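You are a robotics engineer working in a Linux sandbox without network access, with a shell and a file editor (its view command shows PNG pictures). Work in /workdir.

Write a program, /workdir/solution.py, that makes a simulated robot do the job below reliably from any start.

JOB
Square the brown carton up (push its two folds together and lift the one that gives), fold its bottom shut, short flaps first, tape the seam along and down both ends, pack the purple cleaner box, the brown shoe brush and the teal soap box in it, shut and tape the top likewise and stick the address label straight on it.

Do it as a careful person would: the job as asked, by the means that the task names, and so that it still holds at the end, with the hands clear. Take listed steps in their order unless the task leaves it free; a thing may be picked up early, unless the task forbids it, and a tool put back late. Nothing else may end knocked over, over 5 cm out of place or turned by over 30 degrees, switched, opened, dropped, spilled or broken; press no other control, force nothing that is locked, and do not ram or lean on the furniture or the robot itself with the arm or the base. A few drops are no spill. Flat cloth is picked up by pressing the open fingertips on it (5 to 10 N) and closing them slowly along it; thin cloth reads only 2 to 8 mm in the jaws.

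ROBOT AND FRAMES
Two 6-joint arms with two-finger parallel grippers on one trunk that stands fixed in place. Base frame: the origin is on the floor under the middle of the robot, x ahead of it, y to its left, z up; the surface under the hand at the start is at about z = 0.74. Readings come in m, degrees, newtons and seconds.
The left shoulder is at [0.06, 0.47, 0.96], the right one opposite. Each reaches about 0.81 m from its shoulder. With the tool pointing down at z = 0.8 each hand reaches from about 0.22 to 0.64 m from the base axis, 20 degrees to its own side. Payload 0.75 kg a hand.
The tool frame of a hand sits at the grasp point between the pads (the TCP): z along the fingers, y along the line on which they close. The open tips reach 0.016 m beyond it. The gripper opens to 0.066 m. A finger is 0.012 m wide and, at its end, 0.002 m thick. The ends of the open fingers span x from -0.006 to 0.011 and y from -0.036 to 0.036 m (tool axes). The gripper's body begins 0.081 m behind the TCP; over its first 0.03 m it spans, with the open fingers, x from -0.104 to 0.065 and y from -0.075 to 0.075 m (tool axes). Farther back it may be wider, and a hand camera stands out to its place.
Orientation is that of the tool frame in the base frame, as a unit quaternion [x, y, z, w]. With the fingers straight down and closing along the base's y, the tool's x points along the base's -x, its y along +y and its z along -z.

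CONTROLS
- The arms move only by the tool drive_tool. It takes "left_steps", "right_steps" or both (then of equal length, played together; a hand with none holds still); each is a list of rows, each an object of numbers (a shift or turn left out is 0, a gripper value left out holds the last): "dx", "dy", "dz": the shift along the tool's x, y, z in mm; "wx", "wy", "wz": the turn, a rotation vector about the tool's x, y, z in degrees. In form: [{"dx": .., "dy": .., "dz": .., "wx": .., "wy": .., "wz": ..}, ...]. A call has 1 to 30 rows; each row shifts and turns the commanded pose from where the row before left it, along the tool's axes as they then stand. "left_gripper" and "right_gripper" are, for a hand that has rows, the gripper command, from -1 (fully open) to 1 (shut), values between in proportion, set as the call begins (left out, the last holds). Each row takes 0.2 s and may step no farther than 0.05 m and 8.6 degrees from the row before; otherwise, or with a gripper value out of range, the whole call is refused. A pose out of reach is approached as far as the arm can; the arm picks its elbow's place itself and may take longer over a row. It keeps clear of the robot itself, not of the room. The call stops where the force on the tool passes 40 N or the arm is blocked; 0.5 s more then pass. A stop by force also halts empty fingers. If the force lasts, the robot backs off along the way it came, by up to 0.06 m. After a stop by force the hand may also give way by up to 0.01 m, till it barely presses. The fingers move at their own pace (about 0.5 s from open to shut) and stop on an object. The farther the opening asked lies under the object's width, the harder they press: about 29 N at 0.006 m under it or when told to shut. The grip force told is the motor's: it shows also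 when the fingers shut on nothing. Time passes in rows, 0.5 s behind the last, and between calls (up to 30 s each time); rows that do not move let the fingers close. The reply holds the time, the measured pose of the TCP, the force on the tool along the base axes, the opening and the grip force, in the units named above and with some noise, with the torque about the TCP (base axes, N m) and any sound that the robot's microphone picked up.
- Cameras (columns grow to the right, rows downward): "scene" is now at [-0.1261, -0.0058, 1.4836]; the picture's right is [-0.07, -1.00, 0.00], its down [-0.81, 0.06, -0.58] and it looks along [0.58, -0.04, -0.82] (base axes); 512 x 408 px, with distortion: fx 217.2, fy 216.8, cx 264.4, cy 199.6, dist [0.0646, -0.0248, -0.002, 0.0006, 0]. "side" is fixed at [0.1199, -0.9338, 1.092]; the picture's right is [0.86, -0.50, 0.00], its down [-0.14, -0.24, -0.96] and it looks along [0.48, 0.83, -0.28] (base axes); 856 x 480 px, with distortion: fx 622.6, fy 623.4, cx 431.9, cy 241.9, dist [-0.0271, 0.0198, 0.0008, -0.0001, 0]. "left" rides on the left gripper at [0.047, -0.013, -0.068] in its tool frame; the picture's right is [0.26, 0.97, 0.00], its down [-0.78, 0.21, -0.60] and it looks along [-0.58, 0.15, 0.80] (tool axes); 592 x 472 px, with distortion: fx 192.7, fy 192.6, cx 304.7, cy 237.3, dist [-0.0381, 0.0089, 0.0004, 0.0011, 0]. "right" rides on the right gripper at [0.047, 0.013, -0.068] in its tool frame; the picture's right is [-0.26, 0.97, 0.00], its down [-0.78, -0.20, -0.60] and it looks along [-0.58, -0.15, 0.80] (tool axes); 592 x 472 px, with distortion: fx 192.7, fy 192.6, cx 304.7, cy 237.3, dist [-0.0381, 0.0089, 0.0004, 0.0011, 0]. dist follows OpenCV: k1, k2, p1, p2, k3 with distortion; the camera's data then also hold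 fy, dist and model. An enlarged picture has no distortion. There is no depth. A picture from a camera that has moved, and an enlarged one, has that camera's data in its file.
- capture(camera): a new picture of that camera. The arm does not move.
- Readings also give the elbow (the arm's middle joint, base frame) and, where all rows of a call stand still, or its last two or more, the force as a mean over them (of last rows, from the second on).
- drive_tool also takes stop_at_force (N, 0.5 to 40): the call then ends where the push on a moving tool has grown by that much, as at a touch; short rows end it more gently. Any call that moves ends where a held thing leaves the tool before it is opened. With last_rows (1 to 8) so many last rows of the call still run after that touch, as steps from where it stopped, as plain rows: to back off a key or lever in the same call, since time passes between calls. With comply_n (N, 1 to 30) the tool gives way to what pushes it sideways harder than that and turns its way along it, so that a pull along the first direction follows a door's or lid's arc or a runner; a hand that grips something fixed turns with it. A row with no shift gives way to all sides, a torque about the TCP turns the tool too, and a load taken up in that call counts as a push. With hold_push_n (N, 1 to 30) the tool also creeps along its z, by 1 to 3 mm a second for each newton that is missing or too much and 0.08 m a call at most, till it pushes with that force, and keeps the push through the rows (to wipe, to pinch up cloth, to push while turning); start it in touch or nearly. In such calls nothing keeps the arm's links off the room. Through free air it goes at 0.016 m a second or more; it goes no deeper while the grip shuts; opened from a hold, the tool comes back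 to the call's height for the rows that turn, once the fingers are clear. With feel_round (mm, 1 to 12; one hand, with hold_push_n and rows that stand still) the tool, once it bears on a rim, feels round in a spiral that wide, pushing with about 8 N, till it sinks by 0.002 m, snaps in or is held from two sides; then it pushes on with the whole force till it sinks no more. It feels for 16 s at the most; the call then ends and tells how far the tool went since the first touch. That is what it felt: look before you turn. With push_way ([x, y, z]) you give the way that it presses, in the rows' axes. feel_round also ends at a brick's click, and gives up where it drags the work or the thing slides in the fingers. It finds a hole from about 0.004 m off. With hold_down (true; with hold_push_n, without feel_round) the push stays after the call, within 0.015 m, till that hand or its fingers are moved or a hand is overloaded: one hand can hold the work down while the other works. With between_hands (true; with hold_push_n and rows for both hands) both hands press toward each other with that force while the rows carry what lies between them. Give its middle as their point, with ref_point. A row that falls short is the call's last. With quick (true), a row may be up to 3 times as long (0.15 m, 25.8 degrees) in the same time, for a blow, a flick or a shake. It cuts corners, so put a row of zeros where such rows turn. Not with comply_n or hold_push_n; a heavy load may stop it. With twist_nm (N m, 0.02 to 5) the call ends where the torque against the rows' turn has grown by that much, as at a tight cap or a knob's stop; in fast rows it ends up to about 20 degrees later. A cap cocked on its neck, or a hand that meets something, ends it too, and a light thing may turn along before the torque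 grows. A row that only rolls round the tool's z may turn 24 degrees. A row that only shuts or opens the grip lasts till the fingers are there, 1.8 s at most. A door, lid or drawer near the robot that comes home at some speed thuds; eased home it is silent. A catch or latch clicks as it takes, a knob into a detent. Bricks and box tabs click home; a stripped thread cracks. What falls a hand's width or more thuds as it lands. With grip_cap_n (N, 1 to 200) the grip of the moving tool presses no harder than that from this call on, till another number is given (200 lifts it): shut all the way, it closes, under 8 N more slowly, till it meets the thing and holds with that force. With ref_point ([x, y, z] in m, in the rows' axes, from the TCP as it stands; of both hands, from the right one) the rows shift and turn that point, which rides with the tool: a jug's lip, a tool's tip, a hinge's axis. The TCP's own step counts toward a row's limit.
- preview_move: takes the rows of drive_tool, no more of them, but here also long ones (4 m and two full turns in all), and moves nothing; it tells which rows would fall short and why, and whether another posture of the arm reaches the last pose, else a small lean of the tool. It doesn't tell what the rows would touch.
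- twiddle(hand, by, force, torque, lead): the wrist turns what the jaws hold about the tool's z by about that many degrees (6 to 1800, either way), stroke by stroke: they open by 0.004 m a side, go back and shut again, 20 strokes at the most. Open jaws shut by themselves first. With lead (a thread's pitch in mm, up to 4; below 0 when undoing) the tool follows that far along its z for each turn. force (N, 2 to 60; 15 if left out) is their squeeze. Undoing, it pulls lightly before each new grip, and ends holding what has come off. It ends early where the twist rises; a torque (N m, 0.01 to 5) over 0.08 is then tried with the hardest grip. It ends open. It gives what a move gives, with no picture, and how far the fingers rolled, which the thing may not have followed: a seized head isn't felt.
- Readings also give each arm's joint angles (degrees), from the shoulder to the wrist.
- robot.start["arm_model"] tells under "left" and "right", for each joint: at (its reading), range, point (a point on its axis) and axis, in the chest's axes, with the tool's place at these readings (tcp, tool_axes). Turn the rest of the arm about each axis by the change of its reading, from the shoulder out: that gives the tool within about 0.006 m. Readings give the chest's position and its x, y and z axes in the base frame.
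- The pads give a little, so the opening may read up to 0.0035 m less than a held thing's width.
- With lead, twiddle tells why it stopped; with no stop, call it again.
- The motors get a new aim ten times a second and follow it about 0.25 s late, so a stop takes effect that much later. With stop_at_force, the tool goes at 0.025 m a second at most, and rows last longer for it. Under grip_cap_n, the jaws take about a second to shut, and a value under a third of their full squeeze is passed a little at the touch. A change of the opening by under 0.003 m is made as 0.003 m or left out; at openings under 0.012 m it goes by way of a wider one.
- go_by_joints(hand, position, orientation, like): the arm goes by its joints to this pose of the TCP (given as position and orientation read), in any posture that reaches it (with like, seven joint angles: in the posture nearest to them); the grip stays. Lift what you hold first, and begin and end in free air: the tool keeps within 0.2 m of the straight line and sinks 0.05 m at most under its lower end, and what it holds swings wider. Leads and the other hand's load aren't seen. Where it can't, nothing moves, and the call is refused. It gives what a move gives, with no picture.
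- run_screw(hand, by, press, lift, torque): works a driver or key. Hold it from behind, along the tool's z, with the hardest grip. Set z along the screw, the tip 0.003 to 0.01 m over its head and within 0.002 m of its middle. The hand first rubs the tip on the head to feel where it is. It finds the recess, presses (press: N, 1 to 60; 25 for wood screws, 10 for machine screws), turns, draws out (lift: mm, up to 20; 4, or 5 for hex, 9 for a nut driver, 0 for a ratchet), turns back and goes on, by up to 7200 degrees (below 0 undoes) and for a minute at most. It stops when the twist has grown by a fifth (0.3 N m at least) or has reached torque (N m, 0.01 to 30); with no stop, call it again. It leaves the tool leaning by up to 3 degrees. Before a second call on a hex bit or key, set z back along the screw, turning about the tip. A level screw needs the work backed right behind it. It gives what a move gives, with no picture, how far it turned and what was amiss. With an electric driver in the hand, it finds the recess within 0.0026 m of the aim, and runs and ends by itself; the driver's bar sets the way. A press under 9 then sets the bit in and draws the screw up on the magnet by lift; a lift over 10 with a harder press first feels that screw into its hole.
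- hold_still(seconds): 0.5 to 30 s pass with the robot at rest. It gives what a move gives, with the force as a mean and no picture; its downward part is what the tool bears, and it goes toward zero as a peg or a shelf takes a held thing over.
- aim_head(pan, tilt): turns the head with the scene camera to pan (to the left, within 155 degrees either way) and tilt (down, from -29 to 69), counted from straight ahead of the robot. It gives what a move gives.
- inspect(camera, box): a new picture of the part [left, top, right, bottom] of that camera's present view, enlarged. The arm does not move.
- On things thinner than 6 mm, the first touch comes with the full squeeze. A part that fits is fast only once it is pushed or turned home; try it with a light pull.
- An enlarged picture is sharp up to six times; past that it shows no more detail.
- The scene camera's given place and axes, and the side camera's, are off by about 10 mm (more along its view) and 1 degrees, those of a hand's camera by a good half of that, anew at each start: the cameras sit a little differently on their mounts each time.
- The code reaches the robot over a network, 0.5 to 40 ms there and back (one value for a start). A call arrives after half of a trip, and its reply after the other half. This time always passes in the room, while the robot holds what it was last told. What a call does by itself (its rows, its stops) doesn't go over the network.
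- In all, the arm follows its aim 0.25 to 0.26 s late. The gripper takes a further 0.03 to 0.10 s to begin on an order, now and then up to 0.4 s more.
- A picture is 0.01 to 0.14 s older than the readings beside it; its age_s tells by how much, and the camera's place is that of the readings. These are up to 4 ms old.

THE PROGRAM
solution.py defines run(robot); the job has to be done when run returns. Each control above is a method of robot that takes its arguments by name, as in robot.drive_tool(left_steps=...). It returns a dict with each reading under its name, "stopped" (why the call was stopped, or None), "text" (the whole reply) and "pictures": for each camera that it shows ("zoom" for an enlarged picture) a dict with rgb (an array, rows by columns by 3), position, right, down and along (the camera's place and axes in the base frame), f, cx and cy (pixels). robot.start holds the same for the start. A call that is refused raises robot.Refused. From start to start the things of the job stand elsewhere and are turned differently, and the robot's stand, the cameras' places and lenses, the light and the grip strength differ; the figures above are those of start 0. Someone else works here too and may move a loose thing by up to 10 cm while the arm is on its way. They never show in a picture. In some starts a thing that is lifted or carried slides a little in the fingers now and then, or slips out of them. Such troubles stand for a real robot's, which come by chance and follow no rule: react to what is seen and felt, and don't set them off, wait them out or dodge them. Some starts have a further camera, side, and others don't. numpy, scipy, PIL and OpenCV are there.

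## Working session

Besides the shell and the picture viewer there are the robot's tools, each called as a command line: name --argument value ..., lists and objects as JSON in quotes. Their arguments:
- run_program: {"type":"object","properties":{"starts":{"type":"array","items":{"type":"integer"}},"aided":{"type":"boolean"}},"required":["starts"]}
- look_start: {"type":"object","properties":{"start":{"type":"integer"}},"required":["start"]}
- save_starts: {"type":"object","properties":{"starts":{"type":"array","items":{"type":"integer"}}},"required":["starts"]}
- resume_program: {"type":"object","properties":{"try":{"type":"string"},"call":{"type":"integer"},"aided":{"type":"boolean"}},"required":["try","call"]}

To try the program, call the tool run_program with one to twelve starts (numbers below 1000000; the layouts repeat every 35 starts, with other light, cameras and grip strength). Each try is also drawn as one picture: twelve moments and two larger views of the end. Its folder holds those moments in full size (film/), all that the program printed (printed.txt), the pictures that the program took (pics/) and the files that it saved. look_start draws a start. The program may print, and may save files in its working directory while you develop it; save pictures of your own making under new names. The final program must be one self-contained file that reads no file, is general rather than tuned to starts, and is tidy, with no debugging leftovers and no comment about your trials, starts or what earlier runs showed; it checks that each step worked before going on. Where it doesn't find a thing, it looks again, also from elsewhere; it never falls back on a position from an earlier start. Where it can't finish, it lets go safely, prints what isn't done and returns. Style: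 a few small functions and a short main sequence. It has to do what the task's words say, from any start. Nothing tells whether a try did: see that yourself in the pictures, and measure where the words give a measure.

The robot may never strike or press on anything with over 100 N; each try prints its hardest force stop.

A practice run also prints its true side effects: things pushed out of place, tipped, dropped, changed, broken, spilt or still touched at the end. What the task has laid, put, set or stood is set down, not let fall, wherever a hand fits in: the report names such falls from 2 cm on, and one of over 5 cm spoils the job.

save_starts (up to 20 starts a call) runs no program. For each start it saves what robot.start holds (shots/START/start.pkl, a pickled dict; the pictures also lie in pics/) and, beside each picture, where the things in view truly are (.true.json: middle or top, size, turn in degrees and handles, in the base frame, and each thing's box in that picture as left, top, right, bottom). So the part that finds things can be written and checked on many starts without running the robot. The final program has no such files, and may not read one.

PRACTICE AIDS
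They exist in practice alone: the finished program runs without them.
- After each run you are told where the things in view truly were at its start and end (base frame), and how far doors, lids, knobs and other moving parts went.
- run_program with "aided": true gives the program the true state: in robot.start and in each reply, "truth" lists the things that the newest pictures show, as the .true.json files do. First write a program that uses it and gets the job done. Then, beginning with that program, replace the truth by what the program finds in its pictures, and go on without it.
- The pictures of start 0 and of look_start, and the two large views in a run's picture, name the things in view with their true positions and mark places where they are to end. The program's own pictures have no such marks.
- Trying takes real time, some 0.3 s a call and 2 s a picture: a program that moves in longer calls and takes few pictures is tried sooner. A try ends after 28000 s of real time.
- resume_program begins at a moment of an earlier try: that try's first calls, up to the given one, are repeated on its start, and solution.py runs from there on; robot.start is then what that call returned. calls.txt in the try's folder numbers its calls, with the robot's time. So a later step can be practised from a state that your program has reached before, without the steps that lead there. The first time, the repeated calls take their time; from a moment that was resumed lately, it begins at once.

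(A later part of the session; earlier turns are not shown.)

run_program --starts '[33,31,1998,2000,2002,2004,2005,2007,2010,2029]'

```text
start 33: the program ran to its end; ended at 1484 s after 1161 calls; force stops 3, the hardest at 50 N; side effects: none; picture: runs/097_start33/film.png
truly, at the start (base frame, m): brown carton middle [0.447, -0.13, 0.742], turned -105.0 degrees; purple cleaner box middle [0.278, 0.151, 0.761], turned 89.0 degrees; brown carton inside top [0.409, -0.119, 0.818], turned -105.0 degrees; brown shoe brush middle [0.383, 0.138, 0.756], turned -79.0 degrees; teal soap box middle [0.453, 0.07, 0.754], turned -95.0 degrees; address label middle [0.536, 0.08, 0.815], turned -90.0 degrees; label feeder middle [0.574, 0.08, 0.777], turned -90.0 degrees; folded teal t-shirt middle [0.428, 0.413, 0.771], turned -89.0 degrees; brown carton front bottom flap middle [0.366, -0.108, 0.742], turned to 0.0 degrees (shut 90.0, open 0.0); brown carton left bottom flap middle [0.379, -0.075, 0.748], turned to 0.0 degrees (shut 90.0, open 0.0); brown carton back bottom flap middle [0.328, -0.253, 0.751], turned to 0.0 degrees (shut 90.0, open 0.0); folded teal t-shirt middle [0.431, 0.417, 0.75], turned -91.0 degrees; brown carton left wall middle [0.456, -0.096, 0.748], turned to 2.0 degrees (shut 90.0, open 0.0); brown carton back wall middle [0.409, -0.274, 0.751], turned to 178.0 degrees (shut 90.0, open 0.0); brown carton right bottom flap middle [0.323, -0.288, 0.744], turned to -0.0 degrees (shut 90.0, open 0.0); brown carton left top flap middle [0.534, -0.116, 0.748], turned to 0.0 degrees (shut 90.0, open 0.0)
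truly, at the end (base frame, m): brown carton middle [0.373, -0.09, 0.787], turned 172.0 degrees; purple cleaner box middle [0.375, -0.059, 0.768], turned 172.0 degrees; brown carton inside top [0.384, -0.014, 0.748], turned 172.0 degrees; brown shoe brush middle [0.341, 0.014, 0.764], turned -7.0 degrees; teal soap box middle [0.436, -0.003, 0.761], turned -8.0 degrees; address label middle [0.379, -0.049, 0.836], turned -97.0 degrees; folded teal t-shirt middle [0.429, 0.409, 0.771], turned -89.0 degrees; brown carton back top flap middle [0.386, 0.025, 0.833], turned to 90.1 degrees (shut 90.0, open 0.0); folded teal t-shirt middle [0.431, 0.417, 0.75], turned -91.0 degrees; brown carton back wall middle [0.392, 0.062, 0.787], turned to 91.4 degrees (shut 90.0, open 0.0); brown carton right top flap middle [0.31, -0.002, 0.829], turned to 89.8 degrees (shut 90.0, open 0.0); red tape gun middle [0.448, -0.523, 0.769], turned 10.0 degrees; brown carton right wall middle [0.272, 0.002, 0.787], turned to 88.6 degrees (shut 90.0, open 0.0); brown carton front top flap middle [0.379, -0.052, 0.834], turned to 89.1 degrees (shut 90.0, open 0.0); brown carton back bottom flap middle [0.386, 0.025, 0.742], turned to 90.0 degrees (shut 90.0, open 0.0); brown carton left top flap middle [0.455, -0.025, 0.829], turned to 89.8 degrees (shut 90.0, open 0.0)
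truly, parts that move: brown carton front bottom flap turns from 90 (shut) to 0 (open) degrees: 0 at the start, -1.5 to 90.5 on the way, 90 at the end; brown carton left bottom flap turns from 90 (shut) to 0 (open) degrees: 0 at the start, -9.3 to 158.6 on the way, 89.7 at the end; brown carton back bottom flap turns from 90 (shut) to 0 (open) degrees: 0 at the start, -0.8 to 90.6 on the way, 90 at the end; brown carton left wall turns from 90 (shut) to 0 (open) degrees: 2 at the start, 2 to 135 on the way, 88.6 at the end; brown carton back wall turns from 90 (shut) to 0 (open) degrees: 178 at the start, 45 to 178 on the way, 91.4 at the end; brown carton right bottom flap turns from 90 (shut) to 0 (open) degrees: -0 at the start, -8.7 to 158.7 on the way, 89.7 at the end; brown carton left top flap turns from 90 (shut) to 0 (open) degrees: 0 at the start, 0 to 120.6 on the way, 89.8 at the end; brown carton front top flap turns from 90 (shut) to 0 (open) degrees: 0 at the start, -86 to 90.3 on the way, 89.1 at the end
seal_bottom: tape is missing on the far end
pack: the jaws did not close on the thing
pack: stopped in row 6 (left hand): the held thing left the tool; the commanded pose is no
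pack: stopped in row 7 (left hand): the held thing left the tool; the commanded pose is no
seal_top: the right arm does not reach
seal_top: the tape gun is held up
While letting go: stopped in row 1 (right hand): the force on the tool passed its limit at
seal_top: the tape gun is held up
While letting go: stopped in row 1 (right hand): the force on the tool passed its limit at

start 31: the program ran to its end; ended at 887 s after 638 calls; force stops 0; side effects: none; picture: runs/097_start31/film.png
truly, at the start (base frame, m): brown carton middle [0.493, -0.229, 0.742], turned -102.0 degrees; purple cleaner box middle [0.343, 0.053, 0.761], turned -85.0 degrees; brown carton inside top [0.455, -0.221, 0.818], turned -102.0 degrees; brown shoe brush middle [0.459, 0.078, 0.756], turned 149.0 degrees; teal soap box middle [0.442, -0.045, 0.754], turned -79.0 degrees; address label middle [0.6, 0.039, 0.815], turned -107.0 degrees; brown carton back bottom flap middle [0.38, -0.358, 0.751], turned to 0.0 degrees (shut 90.0, open 0.0); brown carton front bottom flap middle [0.411, -0.212, 0.742], turned to 0.0 degrees (shut 90.0, open 0.0); brown carton left bottom flap middle [0.423, -0.178, 0.748], turned to 0.0 degrees (shut 90.0, open 0.0); brown carton right bottom flap middle [0.376, -0.393, 0.744], turned to -0.0 degrees (shut 90.0, open 0.0); brown carton back wall middle [0.462, -0.376, 0.751], turned to 178.0 degrees (shut 90.0, open 0.0); brown carton left wall middle [0.501, -0.195, 0.748], turned to 2.0 degrees (shut 90.0, open 0.0); folded teal t-shirt middle [0.478, 0.363, 0.771], turned -89.0 degrees; label feeder middle [0.636, 0.028, 0.777], turned -107.0 degrees; folded teal t-shirt middle [0.481, 0.367, 0.75], turned -91.0 degrees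; brown carton back top flap middle [0.543, -0.394, 0.751], turned to 0.0 degrees (shut 90.0, open 0.0)
truly, at the end (base frame, m): brown carton middle [0.377, -0.113, 0.787], turned 166.0 degrees; purple cleaner box middle [0.383, -0.079, 0.768], turned -12.0 degrees; brown carton inside top [0.396, -0.038, 0.748], turned 166.0 degrees; brown shoe brush middle [0.354, -0.01, 0.764], turned 165.0 degrees; teal soap box middle [0.456, -0.034, 0.761], turned -14.0 degrees; address label middle [0.386, -0.075, 0.835], turned -103.0 degrees; folded teal t-shirt middle [0.478, 0.363, 0.771], turned -89.0 degrees; folded teal t-shirt middle [0.481, 0.367, 0.75], turned -91.0 degrees; brown carton front top flap middle [0.386, -0.076, 0.833], turned to 89.8 degrees (shut 90.0, open 0.0); brown carton right top flap middle [0.323, -0.02, 0.829], turned to 89.7 degrees (shut 90.0, open 0.0); brown carton back top flap middle [0.403, 0.0, 0.833], turned to 89.9 degrees (shut 90.0, open 0.0); brown carton back wall middle [0.412, 0.037, 0.787], turned to 90.9 degrees (shut 90.0, open 0.0); brown carton right wall middle [0.286, -0.011, 0.787], turned to 89.1 degrees (shut 90.0, open 0.0); brown carton left top flap middle [0.466, -0.056, 0.829], turned to 89.7 degrees (shut 90.0, open 0.0); red tape gun middle [0.497, -0.576, 0.769], turned 6.0 degrees; brown carton front bottom flap middle [0.386, -0.076, 0.742], turned to 90.0 degrees (shut 90.0, open 0.0)
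truly, parts that move: brown carton back bottom flap turns from 90 (shut) to 0 (open) degrees: 0 at the start, -1.5 to 90.8 on the way, 90 at the end; brown carton front bottom flap turns from 90 (shut) to 0 (open) degrees: 0 at the start, -1.4 to 90.7 on the way, 90 at the end; brown carton left bottom flap turns from 90 (shut) to 0 (open) degrees: 0 at the start, -9.4 to 158.5 on the way, 89.7 at the end; brown carton right bottom flap turns from 90 (shut) to 0 (open) degrees: -0 at the start, -12.9 to 158.7 on the way, 89.7 at the end; brown carton back wall turns from 90 (shut) to 0 (open) degrees: 178 at the start, 45 to 178 on the way, 90.9 at the end; brown carton left wall turns from 90 (shut) to 0 (open) degrees: 2 at the start, 2 to 135 on the way, 89.1 at the end; brown carton back top flap turns from 90 (shut) to 0 (open) degrees: 0 at the start, -84 to 90.3 on the way, 89.9 at the end; brown carton left top flap turns from 90 (shut) to 0 (open) degrees: 0 at the start, 0 to 120.5 on the way, 89.7 at the end

start 1998: the program ran to its end; ended at 1459 s after 1130 calls; force stops 2, the hardest at 60 N; side effects: pk label is still touched; picture: runs/097_start1998/film.png
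truly, at the start (base frame, m): brown carton middle [0.418, -0.168, 0.742], turned -69.0 degrees; purple cleaner box middle [0.286, 0.036, 0.761], turned -91.0 degrees; brown carton inside top [0.381, -0.182, 0.818], turned -69.0 degrees; brown shoe brush middle [0.378, 0.028, 0.756], turned -91.0 degrees; teal soap box middle [0.455, 0.03, 0.754], turned -2.0 degrees; address label middle [0.546, 0.045, 0.815], turned -80.0 degrees; brown carton left bottom flap middle [0.331, -0.163, 0.748], turned to 0.0 degrees (shut 90.0, open 0.0); brown carton front bottom flap middle [0.34, -0.198, 0.742], turned to 0.0 degrees (shut 90.0, open 0.0); brown carton left wall middle [0.405, -0.135, 0.748], turned to 2.0 degrees (shut 90.0, open 0.0); brown carton back bottom flap middle [0.393, -0.338, 0.751], turned to 0.0 degrees (shut 90.0, open 0.0); brown carton back wall middle [0.471, -0.308, 0.751], turned to 178.0 degrees (shut 90.0, open 0.0); label feeder middle [0.583, 0.052, 0.777], turned -80.0 degrees; brown carton left top flap middle [0.48, -0.106, 0.748], turned to 0.0 degrees (shut 90.0, open 0.0); brown carton right bottom flap middle [0.409, -0.369, 0.744], turned to -0.0 degrees (shut 90.0, open 0.0); brown carton front top flap middle [0.496, -0.138, 0.742], turned to 0.0 degrees (shut 90.0, open 0.0); brown carton right wall middle [0.484, -0.341, 0.744], turned to 2.0 degrees (shut 90.0, open 0.0)
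truly, at the end (base frame, m): brown carton middle [0.355, -0.121, 0.787], turned 178.0 degrees; purple cleaner box middle [0.359, -0.09, 0.768], turned -2.0 degrees; brown carton inside top [0.359, -0.044, 0.748], turned 178.0 degrees; brown shoe brush middle [0.315, -0.025, 0.764], turned -3.0 degrees; teal soap box middle [0.42, -0.03, 0.761], turned -180.0 degrees; address label middle [0.308, 0.278, 0.988], turned 180.0 degrees; folded teal t-shirt middle [0.428, 0.363, 0.771], turned -89.0 degrees; folded teal t-shirt middle [0.431, 0.367, 0.75], turned -91.0 degrees; brown carton front top flap middle [0.357, -0.083, 0.834], turned to 88.8 degrees (shut 90.0, open 0.0); brown carton back top flap middle [0.357, -0.005, 0.833], turned to 90.0 degrees (shut 90.0, open 0.0); brown carton back wall middle [0.359, 0.033, 0.787], turned to 91.3 degrees (shut 90.0, open 0.0); red tape gun middle [0.435, -0.537, 0.769], turned 5.0 degrees; brown carton right top flap middle [0.283, -0.04, 0.829], turned to 89.7 degrees (shut 90.0, open 0.0); brown carton right wall middle [0.245, -0.039, 0.787], turned to 88.7 degrees (shut 90.0, open 0.0); brown carton left top flap middle [0.431, -0.048, 0.829], turned to 89.7 degrees (shut 90.0, open 0.0); brown carton back bottom flap middle [0.357, -0.005, 0.742], turned to 90.0 degrees (shut 90.0, open 0.0)
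truly, parts that move: brown carton left bottom flap turns from 90 (shut) to 0 (open) degrees: 0 at the start, -6.1 to 158.6 on the way, 89.7 at the end; brown carton front bottom flap turns from 90 (shut) to 0 (open) degrees: 0 at the start, -1.5 to 90.5 on the way, 90 at the end; brown carton left wall turns from 90 (shut) to 0 (open) degrees: 2 at the start, 2 to 135 on the way, 88.7 at the end; brown carton back bottom flap turns from 90 (shut) to 0 (open) degrees: 0 at the start, -3 to 90.6 on the way, 90 at the end; brown carton back wall turns from 90 (shut) to 0 (open) degrees: 178 at the start, 45 to 178 on the way, 91.3 at the end; brown carton left top flap turns from 90 (shut) to 0 (open) degrees: 0 at the start, 0 to 117.8 on the way, 89.7 at the end; brown carton right bottom flap turns from 90 (shut) to 0 (open) degrees: -0 at the start, -10.3 to 158.4 on the way, 89.7 at the end; brown carton front top flap turns from 90 (shut) to 0 (open) degrees: 0 at the start, -83.9 to 90.3 on the way, 88.8 at the end
seal_top: the right arm does not reach
While letting go: stopped in row 1 (right hand): the force on the tool passed its limit at
seal_top: the right arm does not reach
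seal_top: the right arm does not reach
seal_top: the right arm does not reach
lay_label: the left arm does not reach
lay_label: the left arm does not reach
lay_label: the left arm does not reach
lay_label: the left arm does not reach
lay_label: a pose is out of reach
While letting go: a pose is out of reach
While letting go: it found no way there; nothing moved
lay_label: the left arm does not reach
Not done: stick it on; press it down

start 2000: the program ran to its end; ended at 1115 s after 779 calls; force stops 0; side effects: none; picture: runs/097_start2000/film.png
truly, at the start (base frame, m): brown carton middle [0.474, -0.001, 0.742], turned -88.0 degrees; purple cleaner box middle [0.288, 0.168, 0.761], turned -93.0 degrees; brown carton inside top [0.434, -0.002, 0.818], turned -88.0 degrees; brown shoe brush middle [0.436, 0.203, 0.756], turned -80.0 degrees; teal soap box middle [0.297, 0.042, 0.754], turned -168.0 degrees; address label middle [0.595, 0.175, 0.815], turned -94.0 degrees; folded teal t-shirt middle [0.428, 0.513, 0.771], turned -89.0 degrees; brown carton back bottom flap middle [0.394, -0.153, 0.751], turned to 0.0 degrees (shut 90.0, open 0.0); folded teal t-shirt middle [0.431, 0.517, 0.75], turned -91.0 degrees; brown carton back wall middle [0.478, -0.151, 0.751], turned to 178.0 degrees (shut 90.0, open 0.0); brown carton front bottom flap middle [0.39, -0.003, 0.742], turned to 0.0 degrees (shut 90.0, open 0.0); label feeder middle [0.632, 0.172, 0.777], turned -94.0 degrees; brown carton left bottom flap middle [0.393, 0.032, 0.748], turned to 0.0 degrees (shut 90.0, open 0.0); brown carton left wall middle [0.473, 0.034, 0.748], turned to 2.0 degrees (shut 90.0, open 0.0); brown carton back top flap middle [0.561, -0.149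, 0.751], turned to 0.0 degrees (shut 90.0, open 0.0); red tape gun middle [0.425, -0.368, 0.769], turned -7.0 degrees
truly, at the end (base frame, m): brown carton middle [0.344, -0.051, 0.787], turned 161.0 degrees; purple cleaner box middle [0.356, -0.026, 0.768], turned -17.0 degrees; brown carton inside top [0.368, 0.022, 0.748], turned 161.0 degrees; brown shoe brush middle [0.326, 0.052, 0.764], turned -20.0 degrees; teal soap box middle [0.424, 0.018, 0.761], turned 162.0 degrees; address label middle [0.595, 0.175, 0.815], turned -94.0 degrees; brown carton right top flap middle [0.298, 0.046, 0.829], turned to 89.9 degrees (shut 90.0, open 0.0); red tape gun middle [0.432, -0.357, 0.769], turned -7.0 degrees; brown carton back top flap middle [0.379, 0.059, 0.833], turned to 90.2 degrees (shut 90.0, open 0.0); brown carton back wall middle [0.391, 0.095, 0.787], turned to 90.7 degrees (shut 90.0, open 0.0); brown carton right wall middle [0.261, 0.058, 0.787], turned to 89.3 degrees (shut 90.0, open 0.0); yellow knob middle [0.313, -0.582, 0.75], turned 90.0 degrees; brown carton front top flap middle [0.356, -0.015, 0.833], turned to 89.5 degrees (shut 90.0, open 0.0); brown carton right bottom flap middle [0.298, 0.046, 0.745], turned to 89.7 degrees (shut 90.0, open 0.0); folded teal t-shirt middle [0.428, 0.513, 0.771], turned -89.0 degrees; brown carton back bottom flap middle [0.379, 0.059, 0.742], turned to 90.0 degrees (shut 90.0, open 0.0)
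truly, parts that move: brown carton back bottom flap turns from 90 (shut) to 0 (open) degrees: 0 at the start, -1.5 to 91.1 on the way, 90 at the end; brown carton back wall turns from 90 (shut) to 0 (open) degrees: 178 at the start, 45 to 178 on the way, 90.7 at the end; brown carton front bottom flap turns from 90 (shut) to 0 (open) degrees: 0 at the start, -1.4 to 90.9 on the way, 90 at the end; brown carton left bottom flap turns from 90 (shut) to 0 (open) degrees: 0 at the start, -9 to 159.2 on the way, 89.7 at the end; brown carton left wall turns from 90 (shut) to 0 (open) degrees: 2 at the start, 2 to 135 on the way, 89.3 at the end; brown carton back top flap turns from 90 (shut) to 0 (open) degrees: 0 at the start, -82.8 to 90.3 on the way, 90.2 at the end; brown carton front top flap turns from 90 (shut) to 0 (open) degrees: 0 at the start, -89.9 to 90.3 on the way, 89.5 at the end; brown carton right bottom flap turns from 90 (shut) to 0 (open) degrees: -0 at the start, -7.3 to 158.8 on the way, 89.7 at the end
seal_top: the tape gun is held up
While letting go: a pose is out of reach
seal_top: the tape gun is held up
seal_top: the tape gun is held up
seal_top: the tape gun is held up
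seal_top: the tape gun is held up
seal_top: the tape gun is held up
Not done: shut and tape the top; take the label; stick it on; press it down

start 2002: the program ran to its end; ended at 1358 s after 1029 calls; force stops 1, the hardest at 58 N; side effects: none; picture: runs/097_start2002/film.png
truly, at the start (base frame, m): brown carton middle [0.427, -0.095, 0.742], turned -79.0 degrees; purple cleaner box middle [0.294, 0.14, 0.761], turned -81.0 degrees; brown carton inside top [0.389, -0.103, 0.818], turned -79.0 degrees; brown shoe brush middle [0.407, 0.169, 0.756], turned -98.0 degrees; teal soap box middle [0.482, 0.084, 0.754], turned -77.0 degrees; address label middle [0.567, 0.118, 0.815], turned -86.0 degrees; brown carton left bottom flap middle [0.342, -0.077, 0.748], turned to 0.0 degrees (shut 90.0, open 0.0); brown carton front bottom flap middle [0.345, -0.112, 0.742], turned to 0.0 degrees (shut 90.0, open 0.0); brown carton left wall middle [0.42, -0.061, 0.748], turned to 2.0 degrees (shut 90.0, open 0.0); brown carton back bottom flap middle [0.374, -0.259, 0.751], turned to 0.0 degrees (shut 90.0, open 0.0); brown carton back wall middle [0.457, -0.242, 0.751], turned to 178.0 degrees (shut 90.0, open 0.0); brown carton left top flap middle [0.499, -0.045, 0.748], turned to 0.0 degrees (shut 90.0, open 0.0); brown carton right bottom flap middle [0.385, -0.292, 0.744], turned to -0.0 degrees (shut 90.0, open 0.0); brown carton front top flap middle [0.51, -0.079, 0.742], turned to 0.0 degrees (shut 90.0, open 0.0); brown carton back top flap middle [0.539, -0.226, 0.751], turned to 0.0 degrees (shut 90.0, open 0.0); label feeder middle [0.605, 0.121, 0.777], turned -86.0 degrees
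truly, at the end (base frame, m): brown carton middle [0.392, -0.058, 0.787], turned -169.0 degrees; purple cleaner box middle [0.385, -0.026, 0.768], turned 8.0 degrees; brown carton inside top [0.378, 0.017, 0.748], turned -169.0 degrees; brown shoe brush middle [0.321, 0.027, 0.764], turned 7.0 degrees; teal soap box middle [0.424, 0.039, 0.761], turned 11.0 degrees; address label middle [0.567, 0.118, 0.815], turned -86.0 degrees; brown carton back top flap middle [0.367, 0.054, 0.833], turned to 90.2 degrees (shut 90.0, open 0.0); red tape gun middle [0.416, -0.422, 0.769], turned 19.0 degrees; brown carton back wall middle [0.36, 0.092, 0.788], turned to 91.4 degrees (shut 90.0, open 0.0); brown carton right top flap middle [0.303, 0.004, 0.829], turned to 89.8 degrees (shut 90.0, open 0.0); folded teal t-shirt middle [0.428, 0.463, 0.771], turned -89.0 degrees; brown carton left top flap middle [0.448, 0.03, 0.829], turned to 89.8 degrees (shut 90.0, open 0.0); folded teal t-shirt middle [0.431, 0.467, 0.75], turned -91.0 degrees; brown carton right wall middle [0.266, -0.004, 0.788], turned to 88.6 degrees (shut 90.0, open 0.0); brown carton front top flap middle [0.385, -0.021, 0.834], turned to 89.1 degrees (shut 90.0, open 0.0); brown carton back bottom flap middle [0.367, 0.055, 0.742], turned to 89.9 degrees (shut 90.0, open 0.0)
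truly, parts that move: brown carton left bottom flap turns from 90 (shut) to 0 (open) degrees: 0 at the start, -5.7 to 158.3 on the way, 89.7 at the end; brown carton front bottom flap turns from 90 (shut) to 0 (open) degrees: 0 at the start, -1.5 to 90.7 on the way, 90 at the end; brown carton left wall turns from 90 (shut) to 0 (open) degrees: 2 at the start, 2 to 135 on the way, 88.6 at the end; brown carton back bottom flap turns from 90 (shut) to 0 (open) degrees: 0 at the start, -1.5 to 90.9 on the way, 89.9 at the end; brown carton back wall turns from 90 (shut) to 0 (open) degrees: 178 at the start, 45 to 178 on the way, 91.4 at the end; brown carton left top flap turns from 90 (shut) to 0 (open) degrees: 0 at the start, 0 to 118.9 on the way, 89.8 at the end; brown carton right bottom flap turns from 90 (shut) to 0 (open) degrees: -0 at the start, -7.5 to 158.6 on the way, 89.7 at the end; brown carton front top flap turns from 90 (shut) to 0 (open) degrees: 0 at the start, -86.9 to 90.3 on the way, 89.1 at the end
seal_top: the right arm does not reach
seal_top: the right arm does not reach
seal_top: the right arm does not reach
seal_top: the right arm does not reach
seal_top: the right arm does not reach
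seal_top: the right arm does not reach
Not done: shut and tape the top; take the label; stick it on; press it down

start 2004: the program ran to its end; ended at 902 s after 654 calls; force stops 0; side effects: none; picture: runs/097_start2004/film.png
truly, at the start (base frame, m): brown carton middle [0.383, -0.148, 0.742], turned -82.0 degrees; purple cleaner box middle [0.284, 0.101, 0.761], turned -88.0 degrees; brown carton inside top [0.344, -0.154, 0.818], turned -82.0 degrees; brown shoe brush middle [0.355, 0.051, 0.756], turned -84.0 degrees; teal soap box middle [0.456, 0.088, 0.754], turned -87.0 degrees; address label middle [0.54, 0.04, 0.815], turned -74.0 degrees; brown carton back wall middle [0.405, -0.297, 0.751], turned to 178.0 degrees (shut 90.0, open 0.0); brown carton back bottom flap middle [0.322, -0.309, 0.751], turned to 0.0 degrees (shut 90.0, open 0.0); brown carton back top flap middle [0.488, -0.285, 0.751], turned to 0.0 degrees (shut 90.0, open 0.0); brown carton right wall middle [0.41, -0.332, 0.744], turned to 2.0 degrees (shut 90.0, open 0.0); brown carton left wall middle [0.378, -0.114, 0.748], turned to 2.0 degrees (shut 90.0, open 0.0); brown carton right bottom flap middle [0.331, -0.343, 0.744], turned to -0.0 degrees (shut 90.0, open 0.0); brown carton right top flap middle [0.489, -0.32, 0.744], turned to -0.0 degrees (shut 90.0, open 0.0); brown carton front bottom flap middle [0.3, -0.161, 0.742], turned to 0.0 degrees (shut 90.0, open 0.0); brown carton front top flap middle [0.466, -0.136, 0.742], turned to 0.0 degrees (shut 90.0, open 0.0); brown carton left bottom flap middle [0.299, -0.125, 0.748], turned to 0.0 degrees (shut 90.0, open 0.0)
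truly, at the end (base frame, m): brown carton middle [0.329, -0.136, 0.787], turned 162.0 degrees; purple cleaner box middle [0.338, -0.106, 0.768], turned -16.0 degrees; brown carton inside top [0.352, -0.063, 0.748], turned 162.0 degrees; brown shoe brush middle [0.313, -0.03, 0.764], turned -19.0 degrees; teal soap box middle [0.406, -0.062, 0.761], turned -15.0 degrees; address label middle [0.341, -0.098, 0.835], turned -106.0 degrees; folded teal t-shirt middle [0.428, 0.413, 0.771], turned -89.0 degrees; brown carton front top flap middle [0.341, -0.1, 0.833], turned to 89.7 degrees (shut 90.0, open 0.0); folded teal t-shirt middle [0.431, 0.417, 0.75], turned -91.0 degrees; red tape gun middle [0.452, -0.521, 0.769], turned 13.0 degrees; brown carton left top flap middle [0.422, -0.085, 0.829], turned to 89.7 degrees (shut 90.0, open 0.0); brown carton back top flap middle [0.362, -0.025, 0.833], turned to 90.0 degrees (shut 90.0, open 0.0); brown carton right top flap middle [0.281, -0.04, 0.829], turned to 89.7 degrees (shut 90.0, open 0.0); brown carton back wall middle [0.374, 0.011, 0.787], turned to 90.9 degrees (shut 90.0, open 0.0); brown carton front bottom flap middle [0.341, -0.1, 0.742], turned to 90.0 degrees (shut 90.0, open 0.0); brown carton right wall middle [0.245, -0.029, 0.787], turned to 89.1 degrees (shut 90.0, open 0.0)
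truly, parts that move: brown carton back wall turns from 90 (shut) to 0 (open) degrees: 178 at the start, 45 to 178 on the way, 90.9 at the end; brown carton back bottom flap turns from 90 (shut) to 0 (open) degrees: 0 at the start, -0.6 to 90.9 on the way, 90 at the end; brown carton back top flap turns from 90 (shut) to 0 (open) degrees: 0 at the start, -85.7 to 90.3 on the way, 90 at the end; brown carton right wall turns from 90 (shut) to 0 (open) degrees: 2 at the start, 2 to 135 on the way, 89.1 at the end; brown carton left wall turns from 90 (shut) to 0 (open) degrees: 2 at the start, 2 to 135 on the way, 89.1 at the end; brown carton right bottom flap turns from 90 (shut) to 0 (open) degrees: -0 at the start, -8.7 to 158.5 on the way, 89.7 at the end; brown carton right top flap turns from 90 (shut) to 0 (open) degrees: -0 at the start, -0 to 117.9 on the way, 89.7 at the end; brown carton front bottom flap turns from 90 (shut) to 0 (open) degrees: 0 at the start, -0.7 to 90.7 on the way, 90 at the end

start 2005: the program ran to its end; ended at 1585 s after 1296 calls; force stops 0; side effects: none; picture: runs/097_start2005/film.png
truly, at the start (base frame, m): brown carton middle [0.438, -0.145, 0.742], turned -90.0 degrees; purple cleaner box middle [0.315, 0.173, 0.761], turned -95.0 degrees; brown carton inside top [0.398, -0.145, 0.818], turned -90.0 degrees; brown shoe brush middle [0.436, 0.168, 0.756], turned 1.0 degrees; teal soap box middle [0.453, 0.07, 0.754], turned -95.0 degrees; address label middle [0.536, 0.08, 0.815], turned -90.0 degrees; brown carton left bottom flap middle [0.358, -0.11, 0.748], turned to 0.0 degrees (shut 90.0, open 0.0); brown carton front bottom flap middle [0.354, -0.145, 0.742], turned to 0.0 degrees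 (shut 90.0, open 0.0); label feeder middle [0.574, 0.08, 0.777], turned -90.0 degrees; brown carton left wall middle [0.438, -0.11, 0.748], turned to 2.0 degrees (shut 90.0, open 0.0); brown carton back bottom flap middle [0.354, -0.295, 0.751], turned to 0.0 degrees (shut 90.0, open 0.0); folded teal t-shirt middle [0.428, 0.413, 0.771], turned -89.0 degrees; brown carton back wall middle [0.438, -0.295, 0.751], turned to 178.0 degrees (shut 90.0, open 0.0); folded teal t-shirt middle [0.431, 0.417, 0.75], turned -91.0 degrees; brown carton left top flap middle [0.518, -0.11, 0.748], turned to 0.0 degrees (shut 90.0, open 0.0); brown carton right bottom flap middle [0.358, -0.33, 0.744], turned to -0.0 degrees (shut 90.0, open 0.0)
truly, at the end (base frame, m): brown carton middle [0.373, -0.064, 0.787], turned 177.0 degrees; purple cleaner box middle [0.377, -0.032, 0.768], turned -3.0 degrees; brown carton inside top [0.377, 0.013, 0.748], turned 177.0 degrees; brown shoe brush middle [0.333, 0.03, 0.764], turned -3.0 degrees; teal soap box middle [0.43, 0.025, 0.761], turned -3.0 degrees; address label middle [0.536, 0.08, 0.815], turned -90.0 degrees; brown carton back top flap middle [0.376, 0.052, 0.833], turned to 89.9 degrees (shut 90.0, open 0.0); brown carton back wall middle [0.378, 0.09, 0.788], turned to 91.4 degrees (shut 90.0, open 0.0); folded teal t-shirt middle [0.428, 0.413, 0.771], turned -89.0 degrees; brown carton right top flap middle [0.302, 0.018, 0.829], turned to 89.7 degrees (shut 90.0, open 0.0); folded teal t-shirt middle [0.431, 0.417, 0.75], turned -91.0 degrees; brown carton right wall middle [0.264, 0.019, 0.787], turned to 88.6 degrees (shut 90.0, open 0.0); red tape gun middle [0.444, -0.524, 0.769], turned 13.0 degrees; brown carton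 front top flap middle [0.375, -0.026, 0.834], turned to 88.8 degrees (shut 90.0, open 0.0); brown carton left top flap middle [0.449, 0.008, 0.829], turned to 89.7 degrees (shut 90.0, open 0.0); brown carton back bottom flap middle [0.376, 0.052, 0.742], turned to 89.9 degrees (shut 90.0, open 0.0)
truly, parts that move: brown carton left bottom flap turns from 90 (shut) to 0 (open) degrees: 0 at the start, -6.7 to 158.9 on the way, 89.7 at the end; brown carton front bottom flap turns from 90 (shut) to 0 (open) degrees: 0 at the start, -0.6 to 90.5 on the way, 89.9 at the end; brown carton left wall turns from 90 (shut) to 0 (open) degrees: 2 at the start, 2 to 135 on the way, 88.6 at the end; brown carton back bottom flap turns from 90 (shut) to 0 (open) degrees: 0 at the start, -1.4 to 90.5 on the way, 89.9 at the end; brown carton back wall turns from 90 (shut) to 0 (open) degrees: 178 at the start, 45 to 178 on the way, 91.4 at the end; brown carton left top flap turns from 90 (shut) to 0 (open) degrees: 0 at the start, 0 to 117.1 on the way, 89.7 at the end; brown carton right bottom flap turns from 90 (shut) to 0 (open) degrees: -0 at the start, -9.8 to 159.2 on the way, 89.7 at the end; brown carton front top flap turns from 90 (shut) to 0 (open) degrees: 0 at the start, -87.6 to 90.3 on the way, 88.8 at the end
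park: stopped in row 5 (left hand): the held thing left the tool; the commanded pose is no
park: the fingertips feel nothing
seal_bottom: tape is missing on the near end
seal_top: the right arm does not reach
seal_top: the right arm does not reach
seal_top: the right arm does not reach
seal_top: the right arm does not reach
seal_top: the right arm does not reach
seal_top: the right arm does not reach
Not done: shut and tape the top; take the label; stick it on; press it down

start 2007: the program ran to its end; ended at 1162 s after 851 calls; force stops 0; side effects: none; picture: runs/097_start2007/film.png
truly, at the start (base frame, m): brown carton middle [0.488, -0.095, 0.742], turned -90.0 degrees; purple cleaner box middle [0.339, 0.135, 0.761], turned -111.0 degrees; brown carton inside top [0.448, -0.095, 0.818], turned -90.0 degrees; brown shoe brush middle [0.431, 0.13, 0.756], turned -93.0 degrees; teal soap box middle [0.503, 0.12, 0.754], turned -95.0 degrees; address label middle [0.586, 0.13, 0.815], turned -90.0 degrees; brown carton back bottom flap middle [0.404, -0.245, 0.751], turned to 0.0 degrees (shut 90.0, open 0.0); brown carton back wall middle [0.488, -0.245, 0.751], turned to 178.0 degrees (shut 90.0, open 0.0); brown carton front bottom flap middle [0.404, -0.095, 0.742], turned to 0.0 degrees (shut 90.0, open 0.0); brown carton left bottom flap middle [0.408, -0.06, 0.748], turned to 0.0 degrees (shut 90.0, open 0.0); label feeder middle [0.624, 0.13, 0.777], turned -90.0 degrees; brown carton left wall middle [0.488, -0.06, 0.748], turned to 2.0 degrees (shut 90.0, open 0.0); brown carton back top flap middle [0.572, -0.245, 0.751], turned to 0.0 degrees (shut 90.0, open 0.0); brown carton front top flap middle [0.572, -0.095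, 0.742], turned to 0.0 degrees (shut 90.0, open 0.0); brown carton left top flap middle [0.568, -0.06, 0.748], turned to 0.0 degrees (shut 90.0, open 0.0); folded teal t-shirt middle [0.478, 0.463, 0.771], turned -89.0 degrees
truly, at the end (base frame, m): brown carton middle [0.391, -0.099, 0.787], turned 175.0 degrees; purple cleaner box middle [0.393, -0.068, 0.768], turned -7.0 degrees; brown carton inside top [0.399, -0.022, 0.748], turned 175.0 degrees; brown shoe brush middle [0.352, -0.002, 0.764], turned -7.0 degrees; teal soap box middle [0.458, -0.011, 0.761], turned -4.0 degrees; address label middle [0.398, -0.059, 0.836], turned -93.0 degrees; brown carton back top flap middle [0.401, 0.017, 0.833], turned to 89.9 degrees (shut 90.0, open 0.0); brown carton back wall middle [0.404, 0.055, 0.788], turned to 90.8 degrees (shut 90.0, open 0.0); red tape gun middle [0.494, -0.468, 0.769], turned 10.0 degrees; brown carton front top flap middle [0.395, -0.061, 0.833], turned to 89.6 degrees (shut 90.0, open 0.0); brown carton right top flap middle [0.324, -0.015, 0.83], turned to 89.7 degrees (shut 90.0, open 0.0); folded teal t-shirt middle [0.478, 0.463, 0.771], turned -89.0 degrees; brown carton right wall middle [0.286, -0.011, 0.788], turned to 89.2 degrees (shut 90.0, open 0.0); folded teal t-shirt middle [0.481, 0.467, 0.75], turned -91.0 degrees; yellow knob middle [0.363, -0.632, 0.75], turned 90.0 degrees; brown carton back bottom flap middle [0.401, 0.017, 0.742], turned to 89.9 degrees (shut 90.0, open 0.0)
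truly, parts that move: brown carton back bottom flap turns from 90 (shut) to 0 (open) degrees: 0 at the start, -1.5 to 90.5 on the way, 89.9 at the end; brown carton back wall turns from 90 (shut) to 0 (open) degrees: 178 at the start, 45 to 178 on the way, 90.8 at the end; brown carton front bottom flap turns from 90 (shut) to 0 (open) degrees: 0 at the start, -0.8 to 90.5 on the way, 89.9 at the end; brown carton left bottom flap turns from 90 (shut) to 0 (open) degrees: 0 at the start, -8.5 to 158.3 on the way, 89.7 at the end; brown carton left wall turns from 90 (shut) to 0 (open) degrees: 2 at the start, 2 to 135 on the way, 89.2 at the end; brown carton back top flap turns from 90 (shut) to 0 (open) degrees: 0 at the start, -80.5 to 90.3 on the way, 89.9 at the end; brown carton front top flap turns from 90 (shut) to 0 (open) degrees: 0 at the start, -85.4 to 90.3 on the way, 89.6 at the end; brown carton left top flap turns from 90 (shut) to 0 (open) degrees: 0 at the start, 0 to 119.8 on the way, 89.7 at the end
seal_bottom: tape is missing on the far end
seal_top: the right arm does not reach

start 2010: the program ran to its end; ended at 886 s after 684 calls; force stops 0; side effects: none; picture: runs/097_start2010/film.png
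truly, at the start (base frame, m): brown carton middle [0.438, -0.055, 0.742], turned -97.0 degrees; purple cleaner box middle [0.279, 0.065, 0.761], turned 91.0 degrees; brown carton inside top [0.398, -0.05, 0.818], turned -97.0 degrees; brown shoe brush middle [0.373, 0.135, 0.756], turned 71.0 degrees; teal soap box middle [0.461, 0.153, 0.754], turned 84.0 degrees; address label middle [0.573, 0.19, 0.815], turned -86.0 degrees; brown carton left bottom flap middle [0.363, -0.01, 0.748], turned to 0.0 degrees (shut 90.0, open 0.0); brown carton back bottom flap middle [0.336, -0.193, 0.751], turned to 0.0 degrees (shut 90.0, open 0.0); label feeder middle [0.611, 0.193, 0.777], turned -86.0 degrees; brown carton left wall middle [0.442, -0.02, 0.748], turned to 2.0 degrees (shut 90.0, open 0.0); brown carton back wall middle [0.419, -0.204, 0.751], turned to 178.0 degrees (shut 90.0, open 0.0); brown carton front bottom flap middle [0.354, -0.045, 0.742], turned to 0.0 degrees (shut 90.0, open 0.0); brown carton left top flap middle [0.521, -0.03, 0.748], turned to 0.0 degrees (shut 90.0, open 0.0); brown carton back top flap middle [0.503, -0.214, 0.751], turned to 0.0 degrees (shut 90.0, open 0.0); brown carton front top flap middle [0.521, -0.065, 0.742], turned to 0.0 degrees (shut 90.0, open 0.0); folded teal t-shirt middle [0.428, 0.513, 0.771], turned -89.0 degrees
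truly, at the end (base frame, m): brown carton middle [0.342, -0.116, 0.787], turned 160.0 degrees; purple cleaner box middle [0.351, -0.088, 0.768], turned 162.0 degrees; brown carton inside top [0.368, -0.044, 0.748], turned 160.0 degrees; brown shoe brush middle [0.334, -0.013, 0.764], turned 160.0 degrees; teal soap box middle [0.432, -0.05, 0.761], turned 162.0 degrees; address label middle [0.359, -0.079, 0.835], turned -108.0 degrees; red tape gun middle [0.439, -0.391, 0.769], turned -3.0 degrees; brown carton front top flap middle [0.355, -0.08, 0.833], turned to 89.8 degrees (shut 90.0, open 0.0); brown carton right top flap middle [0.298, -0.018, 0.829], turned to 89.9 degrees (shut 90.0, open 0.0); brown carton back top flap middle [0.379, -0.007, 0.833], turned to 90.2 degrees (shut 90.0, open 0.0); yellow knob middle [0.313, -0.582, 0.75], turned 90.0 degrees; brown carton back wall middle [0.392, 0.029, 0.787], turned to 91.1 degrees (shut 90.0, open 0.0); folded teal t-shirt middle [0.428, 0.513, 0.771], turned -89.0 degrees; brown carton right wall middle [0.262, -0.005, 0.787], turned to 88.9 degrees (shut 90.0, open 0.0); brown carton left top flap middle [0.436, -0.069, 0.829], turned to 89.9 degrees (shut 90.0, open 0.0); red toe brush middle [0.404, -0.635, 0.786], turned -90.0 degrees
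truly, parts that move: brown carton left bottom flap turns from 90 (shut) to 0 (open) degrees: 0 at the start, -9.6 to 158.9 on the way, 89.7 at the end; brown carton back bottom flap turns from 90 (shut) to 0 (open) degrees: 0 at the start, -0.6 to 90.8 on the way, 90 at the end; brown carton left wall turns from 90 (shut) to 0 (open) degrees: 2 at the start, 2 to 135 on the way, 88.9 at the end; brown carton back wall turns from 90 (shut) to 0 (open) degrees: 178 at the start, 45 to 178 on the way, 91.1 at the end; brown carton front bottom flap turns from 90 (shut) to 0 (open) degrees: 0 at the start, -1.5 to 90.6 on the way, 90 at the end; brown carton left top flap turns from 90 (shut) to 0 (open) degrees: 0 at the start, 0 to 114.9 on the way, 89.9 at the end; brown carton back top flap turns from 90 (shut) to 0 (open) degrees: 0 at the start, -86.4 to 90.3 on the way, 90.2 at the end; brown carton front top flap turns from 90 (shut) to 0 (open) degrees: 0 at the start, -88.1 to 90.3 on the way, 89.8 at the end
park: the jaws did not close on the thing

start 2029: the program ran to its end; ended at 900 s after 679 calls; force stops 0; side effects: none; picture: runs/097_start2029/film.png
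truly, at the start (base frame, m): brown carton middle [0.395, -0.144, 0.742], turned -84.0 degrees; purple cleaner box middle [0.298, 0.086, 0.761], turned -78.0 degrees; brown carton inside top [0.356, -0.149, 0.818], turned -84.0 degrees; brown shoe brush middle [0.404, 0.103, 0.756], turned -91.0 degrees; teal soap box middle [0.474, 0.051, 0.754], turned -91.0 degrees; address label middle [0.563, -0.019, 0.815], turned -88.0 degrees; brown carton back wall middle [0.412, -0.293, 0.751], turned to 178.0 degrees (shut 90.0, open 0.0); brown carton back bottom flap middle [0.328, -0.303, 0.751], turned to 0.0 degrees (shut 90.0, open 0.0); brown carton right wall middle [0.416, -0.329, 0.744], turned to 2.0 degrees (shut 90.0, open 0.0); brown carton right bottom flap middle [0.336, -0.337, 0.744], turned to -0.0 degrees (shut 90.0, open 0.0); brown carton left wall middle [0.391, -0.11, 0.748], turned to 2.0 degrees (shut 90.0, open 0.0); brown carton back top flap middle [0.495, -0.284, 0.751], turned to 0.0 degrees (shut 90.0, open 0.0); brown carton left bottom flap middle [0.312, -0.118, 0.748], turned to 0.0 degrees (shut 90.0, open 0.0); brown carton front bottom flap middle [0.312, -0.154, 0.742], turned to 0.0 degrees (shut 90.0, open 0.0); brown carton right top flap middle [0.495, -0.319, 0.744], turned to -0.0 degrees (shut 90.0, open 0.0); brown carton left top flap middle [0.47, -0.101, 0.748], turned to 0.0 degrees (shut 90.0, open 0.0)
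truly, at the end (base frame, m): brown carton middle [0.334, -0.153, 0.787], turned 158.0 degrees; purple cleaner box middle [0.349, -0.126, 0.768], turned -19.0 degrees; brown carton inside top [0.363, -0.082, 0.748], turned 158.0 degrees; brown shoe brush middle [0.327, -0.046, 0.764], turned -21.0 degrees; teal soap box middle [0.425, -0.086, 0.761], turned 161.0 degrees; address label middle [0.348, -0.118, 0.836], turned -110.0 degrees; brown carton front top flap middle [0.349, -0.118, 0.833], turned to 89.8 degrees (shut 90.0, open 0.0); folded teal t-shirt middle [0.428, 0.413, 0.771], turned -89.0 degrees; folded teal t-shirt middle [0.431, 0.417, 0.75], turned -91.0 degrees; brown carton left top flap middle [0.43, -0.109, 0.829], turned to 89.8 degrees (shut 90.0, open 0.0); red tape gun middle [0.437, -0.522, 0.769], turned 17.0 degrees; brown carton right top flap middle [0.293, -0.054, 0.829], turned to 89.8 degrees (shut 90.0, open 0.0); brown carton back top flap middle [0.375, -0.045, 0.833], turned to 90.2 degrees (shut 90.0, open 0.0); brown carton front bottom flap middle [0.349, -0.118, 0.742], turned to 90.0 degrees (shut 90.0, open 0.0); brown carton left wall middle [0.466, -0.122, 0.787], turned to 89.0 degrees (shut 90.0, open 0.0); brown carton back wall middle [0.389, -0.009, 0.787], turned to 91.0 degrees (shut 90.0, open 0.0)
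truly, parts that move: brown carton back wall turns from 90 (shut) to 0 (open) degrees: 178 at the start, 45 to 178 on the way, 91 at the end; brown carton back bottom flap turns from 90 (shut) to 0 (open) degrees: 0 at the start, -0.6 to 90.9 on the way, 90 at the end; brown carton right wall turns from 90 (shut) to 0 (open) degrees: 2 at the start, 2 to 135 on the way, 89 at the end; brown carton right bottom flap turns from 90 (shut) to 0 (open) degrees: -0 at the start, -8.5 to 158.5 on the way, 89.7 at the end; brown carton left wall turns from 90 (shut) to 0 (open) degrees: 2 at the start, 2 to 135 on the way, 89 at the end; brown carton back top flap turns from 90 (shut) to 0 (open) degrees: 0 at the start, -84.8 to 90.3 on the way, 90.2 at the end; brown carton left bottom flap turns from 90 (shut) to 0 (open) degrees: 0 at the start, -8.9 to 159.1 on the way, 89.7 at the end; brown carton front bottom flap turns from 90 (shut) to 0 (open) degrees: 0 at the start, -0.5 to 90.7 on the way, 90 at the end
```

```bash
cd /workdir/tools; for s in 2002 2005 2000; do echo "--- $s"; awk '/^== 13/{p=1} p' ../runs/097_start$s/log.txt | grep -m1 -B16 '^!!' | sed -E 's/ +/ /g; s/\[ /[/g; s/out of reach, approached as far as the arm can//' | cut -c1-150; awk '/^== 13/{p=1} p' ../runs/097_start$s/log.txt | grep "find.*carton" | awk '{print $3,$5,$6,$7}' | head -12 | tr '\n' ';'; echo; done
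```

```text
--- 2002
 578 775.2 near_end:3 d5 R[-10 2 9] w26 F19 
 gun cap47 sag-24 skew8 roller[0.178 0.048 -0.07 ] 
 line pic129 [-192 -44 -69] -35 > [-184 -24 -80] -16 None
 581 776.5 near_end:3 d5 R[-19 -1 5] w26 F23 : row 1 (row 1: the arm would meet the robot's body; short by 0.006 m and 1.0 degrees) 
 582 777.4 near_end:3 d2 L[12 -4 30] w66 F8 
 583 778.9 near_end:3 d5 R[4 -4 -7] w20 F9 
 584 780.1 near_end:3 d5 R[38 -10 -9] w19 F10 : row 3 (row 3: the arm would meet the robot's body; short by 0.017 m and 1.0 degrees) 
 585 781.0 near_end:3 d2 L[14 -4 30] w66 F9 
 586 782.7 near_end:3 d6 R[5 -5 -7] w19 F14 
D near h-44 sag-5 d25 w25.5 > w20.0 
 587 783.9 near_end:3 d3 R[-1 -4 -8] w19 F13 
 gun cap48 sag-19 skew2 roller[0.199 0.043 -0.078] 
 line pic130 [-127 -31 -11] -17 > [-124 -18 -17] -12 None
 590 785.5 near_end:3 d3 R[-2 -3 -5] w19 F15 
 591 786.2 near_end:3 d1 R[-1 -3 -4] w19 F9 
 592 786.9 near_end:3 d1 R[-1 -1 -2] w19 F15 
!! seal_top: the right arm does not reach
shut_top:2 (0.351 -0.081 -15);shut_top:7 (0.353 -0.081 -14);hold_shut:9 (0.349 -0.079 -15);seal:9 (0.349 -0.077 -15);tack_down:3 (0.352 -0.076 -14);far_end:5 (0.351 -0.076 -15);shut_top:2 (0.367 -0.061 -3);shut_long_flaps:4 (0.367 -0.061 -3);hold_shut:9 (0.366 -0.057 -2);seal:9 (0.367 -0.055 -2);tack_down:3 (0.367 -0.055 -2);shut_top:2 (0.371 -0.040 1);
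--- 2005
 line pic175 [-139 -16 -3] -9 > [-138 -7 -6] -6 None
 800 987.5 near_end:3 d2 R[-3 1 8] w28 F13 
 801 988.2 near_end:3 d1 R[-3 2 8] w28 F13 
 802 988.9 near_end:3 d1 R[-5 1 3] w28 F13 
 803 990.5 near_end:3 d5 R[-20 4 5] w28 F19 
 gun cap88 sag12 skew-16 roller[0.197 -0.029 0.043] 
 line pic176 [-132 -20 -8] -13 > [-130 -7 -13] -7 None
 806 992.0 near_end:3 d3 R[-16 5 9] w28 F16 
 gun cap89 sag-0 skew-14 roller[0.199 -0.016 -0.006] 
 line pic177 [-147 -44 -18] -20 > [-135 -3 -34] -8 None
 809 993.5 near_end:3 d3 R[-15 4 7] w26 F18 
 gun cap90 sag-0 skew-14 roller[0.2 -0.018 -0.003] 
 line pic178 [-132 -25 -16] -16 > [-129 -13 -21] -11 None
 812 995.1 near_end:3 d3 R[-13 4 9] w25 F16 
 gun cap91 sag-9 skew-12 roller[0.197 -0.008 -0.033] 
 line pic179 [-131 -28 -24] -17 > [-129 -17 -28] -13 None
!! seal_top: the right arm does not reach
shut_top:2 (0.350 -0.028 -12);shut_top:7 (0.353 -0.028 -11);hold_shut:9 (0.349 -0.025 -10);seal:9 (0.349 -0.024 -10);tack_down:3 (0.353 -0.024 -9);far_end:5 (0.352 -0.024 -10);shut_top:2 (0.352 -0.020 -10);shut_long_flaps:4 (0.352 -0.020 -10);hold_shut:9 (0.353 -0.018 -9);seal:9 (0.353 -0.017 -9);tack_down:3 (0.353 -0.017 -9);shut_top:2 (0.353 -0.015 -9);
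--- 2000
 517 721.0 near_end:3 d5 R[-13 6 18] w24 F17 : row 3 (row 3: the arm would meet the robot's body; short by 0.004 m and 1.0 degrees) 
 518 721.9 near_end:3 d2 L[7 -9 29] w66 F12 
 gun cap38 sag35 skew-11 roller[0.169 -0.012 0.116] 
 line pic118 [-118 17 -18] -3 > [-118 12 -17] -3 None
 521 723.3 near_end:3 d5 R[-12 5 20] w24 F17 : row 2 (row 2: the arm would meet the robot's body; short by 0.006 m and 1.0 degrees) 
 522 724.2 near_end:3 d2 L[7 -9 29] w66 F11 
 523 725.2 near_end:3 d5 R[-12 5 19] w24 F17 : row 2 (row 2: the arm would meet the robot's body; short by 0.006 m and 1.0 degrees) 
 524 726.1 near_end:3 d2 L[8 -9 30] w66 F10 
 525 727.0 near_end:3 d5 R[-12 5 19] w24 F17 : row 2 (row 2: the arm would meet the robot's body; short by 0.006 m and 1.0 degrees) 
 526 728.0 near_end:3 d2 L[7 -9 29] w66 F11 
 527 728.9 near_end:3 d5 R[19 0 21] w24 F17 : row 2 (row 2: the arm would meet the robot's body; short by 0.011 m and 2.0 degrees) 
 528 729.9 near_end:3 d2 L[7 -9 29] w66 F9 
 529 730.8 near_end:3 d5 R[20 -1 21] w24 F19 : row 2 (row 2: the arm would meet the robot's body; short by 0.011 m and 2.0 degrees) 
 530 731.7 near_end:3 d2 L[7 -9 29] w66 F8 
 531 732.6 near_end:3 d5 R[20 0 21] w24 F18 : row 2 (row 2: the arm would meet the robot's body; short by 0.011 m and 2.0 degrees) 
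 532 733.6 near_end:3 d2 L[7 -9 29] w66 F9 
!! seal_top: the tape gun is held up
shut_top:2 (0.350 -0.074 -16);shut_top:7 (0.351 -0.074 -16);hold_shut:9 (0.348 -0.071 -16);seal:9 (0.347 -0.070 -17);tack_down:3 (0.350 -0.069 -17);far_end:5 (0.349 -0.068 -16);shut_top:2 (0.351 -0.059 -16);shut_long_flaps:4 (0.351 -0.059 -15);hold_shut:9 (0.352 -0.057 -15);seal:9 (0.352 -0.055 -15);tack_down:3 (0.352 -0.055 -15);shut_top:2 (0.355 -0.040 -14);
```

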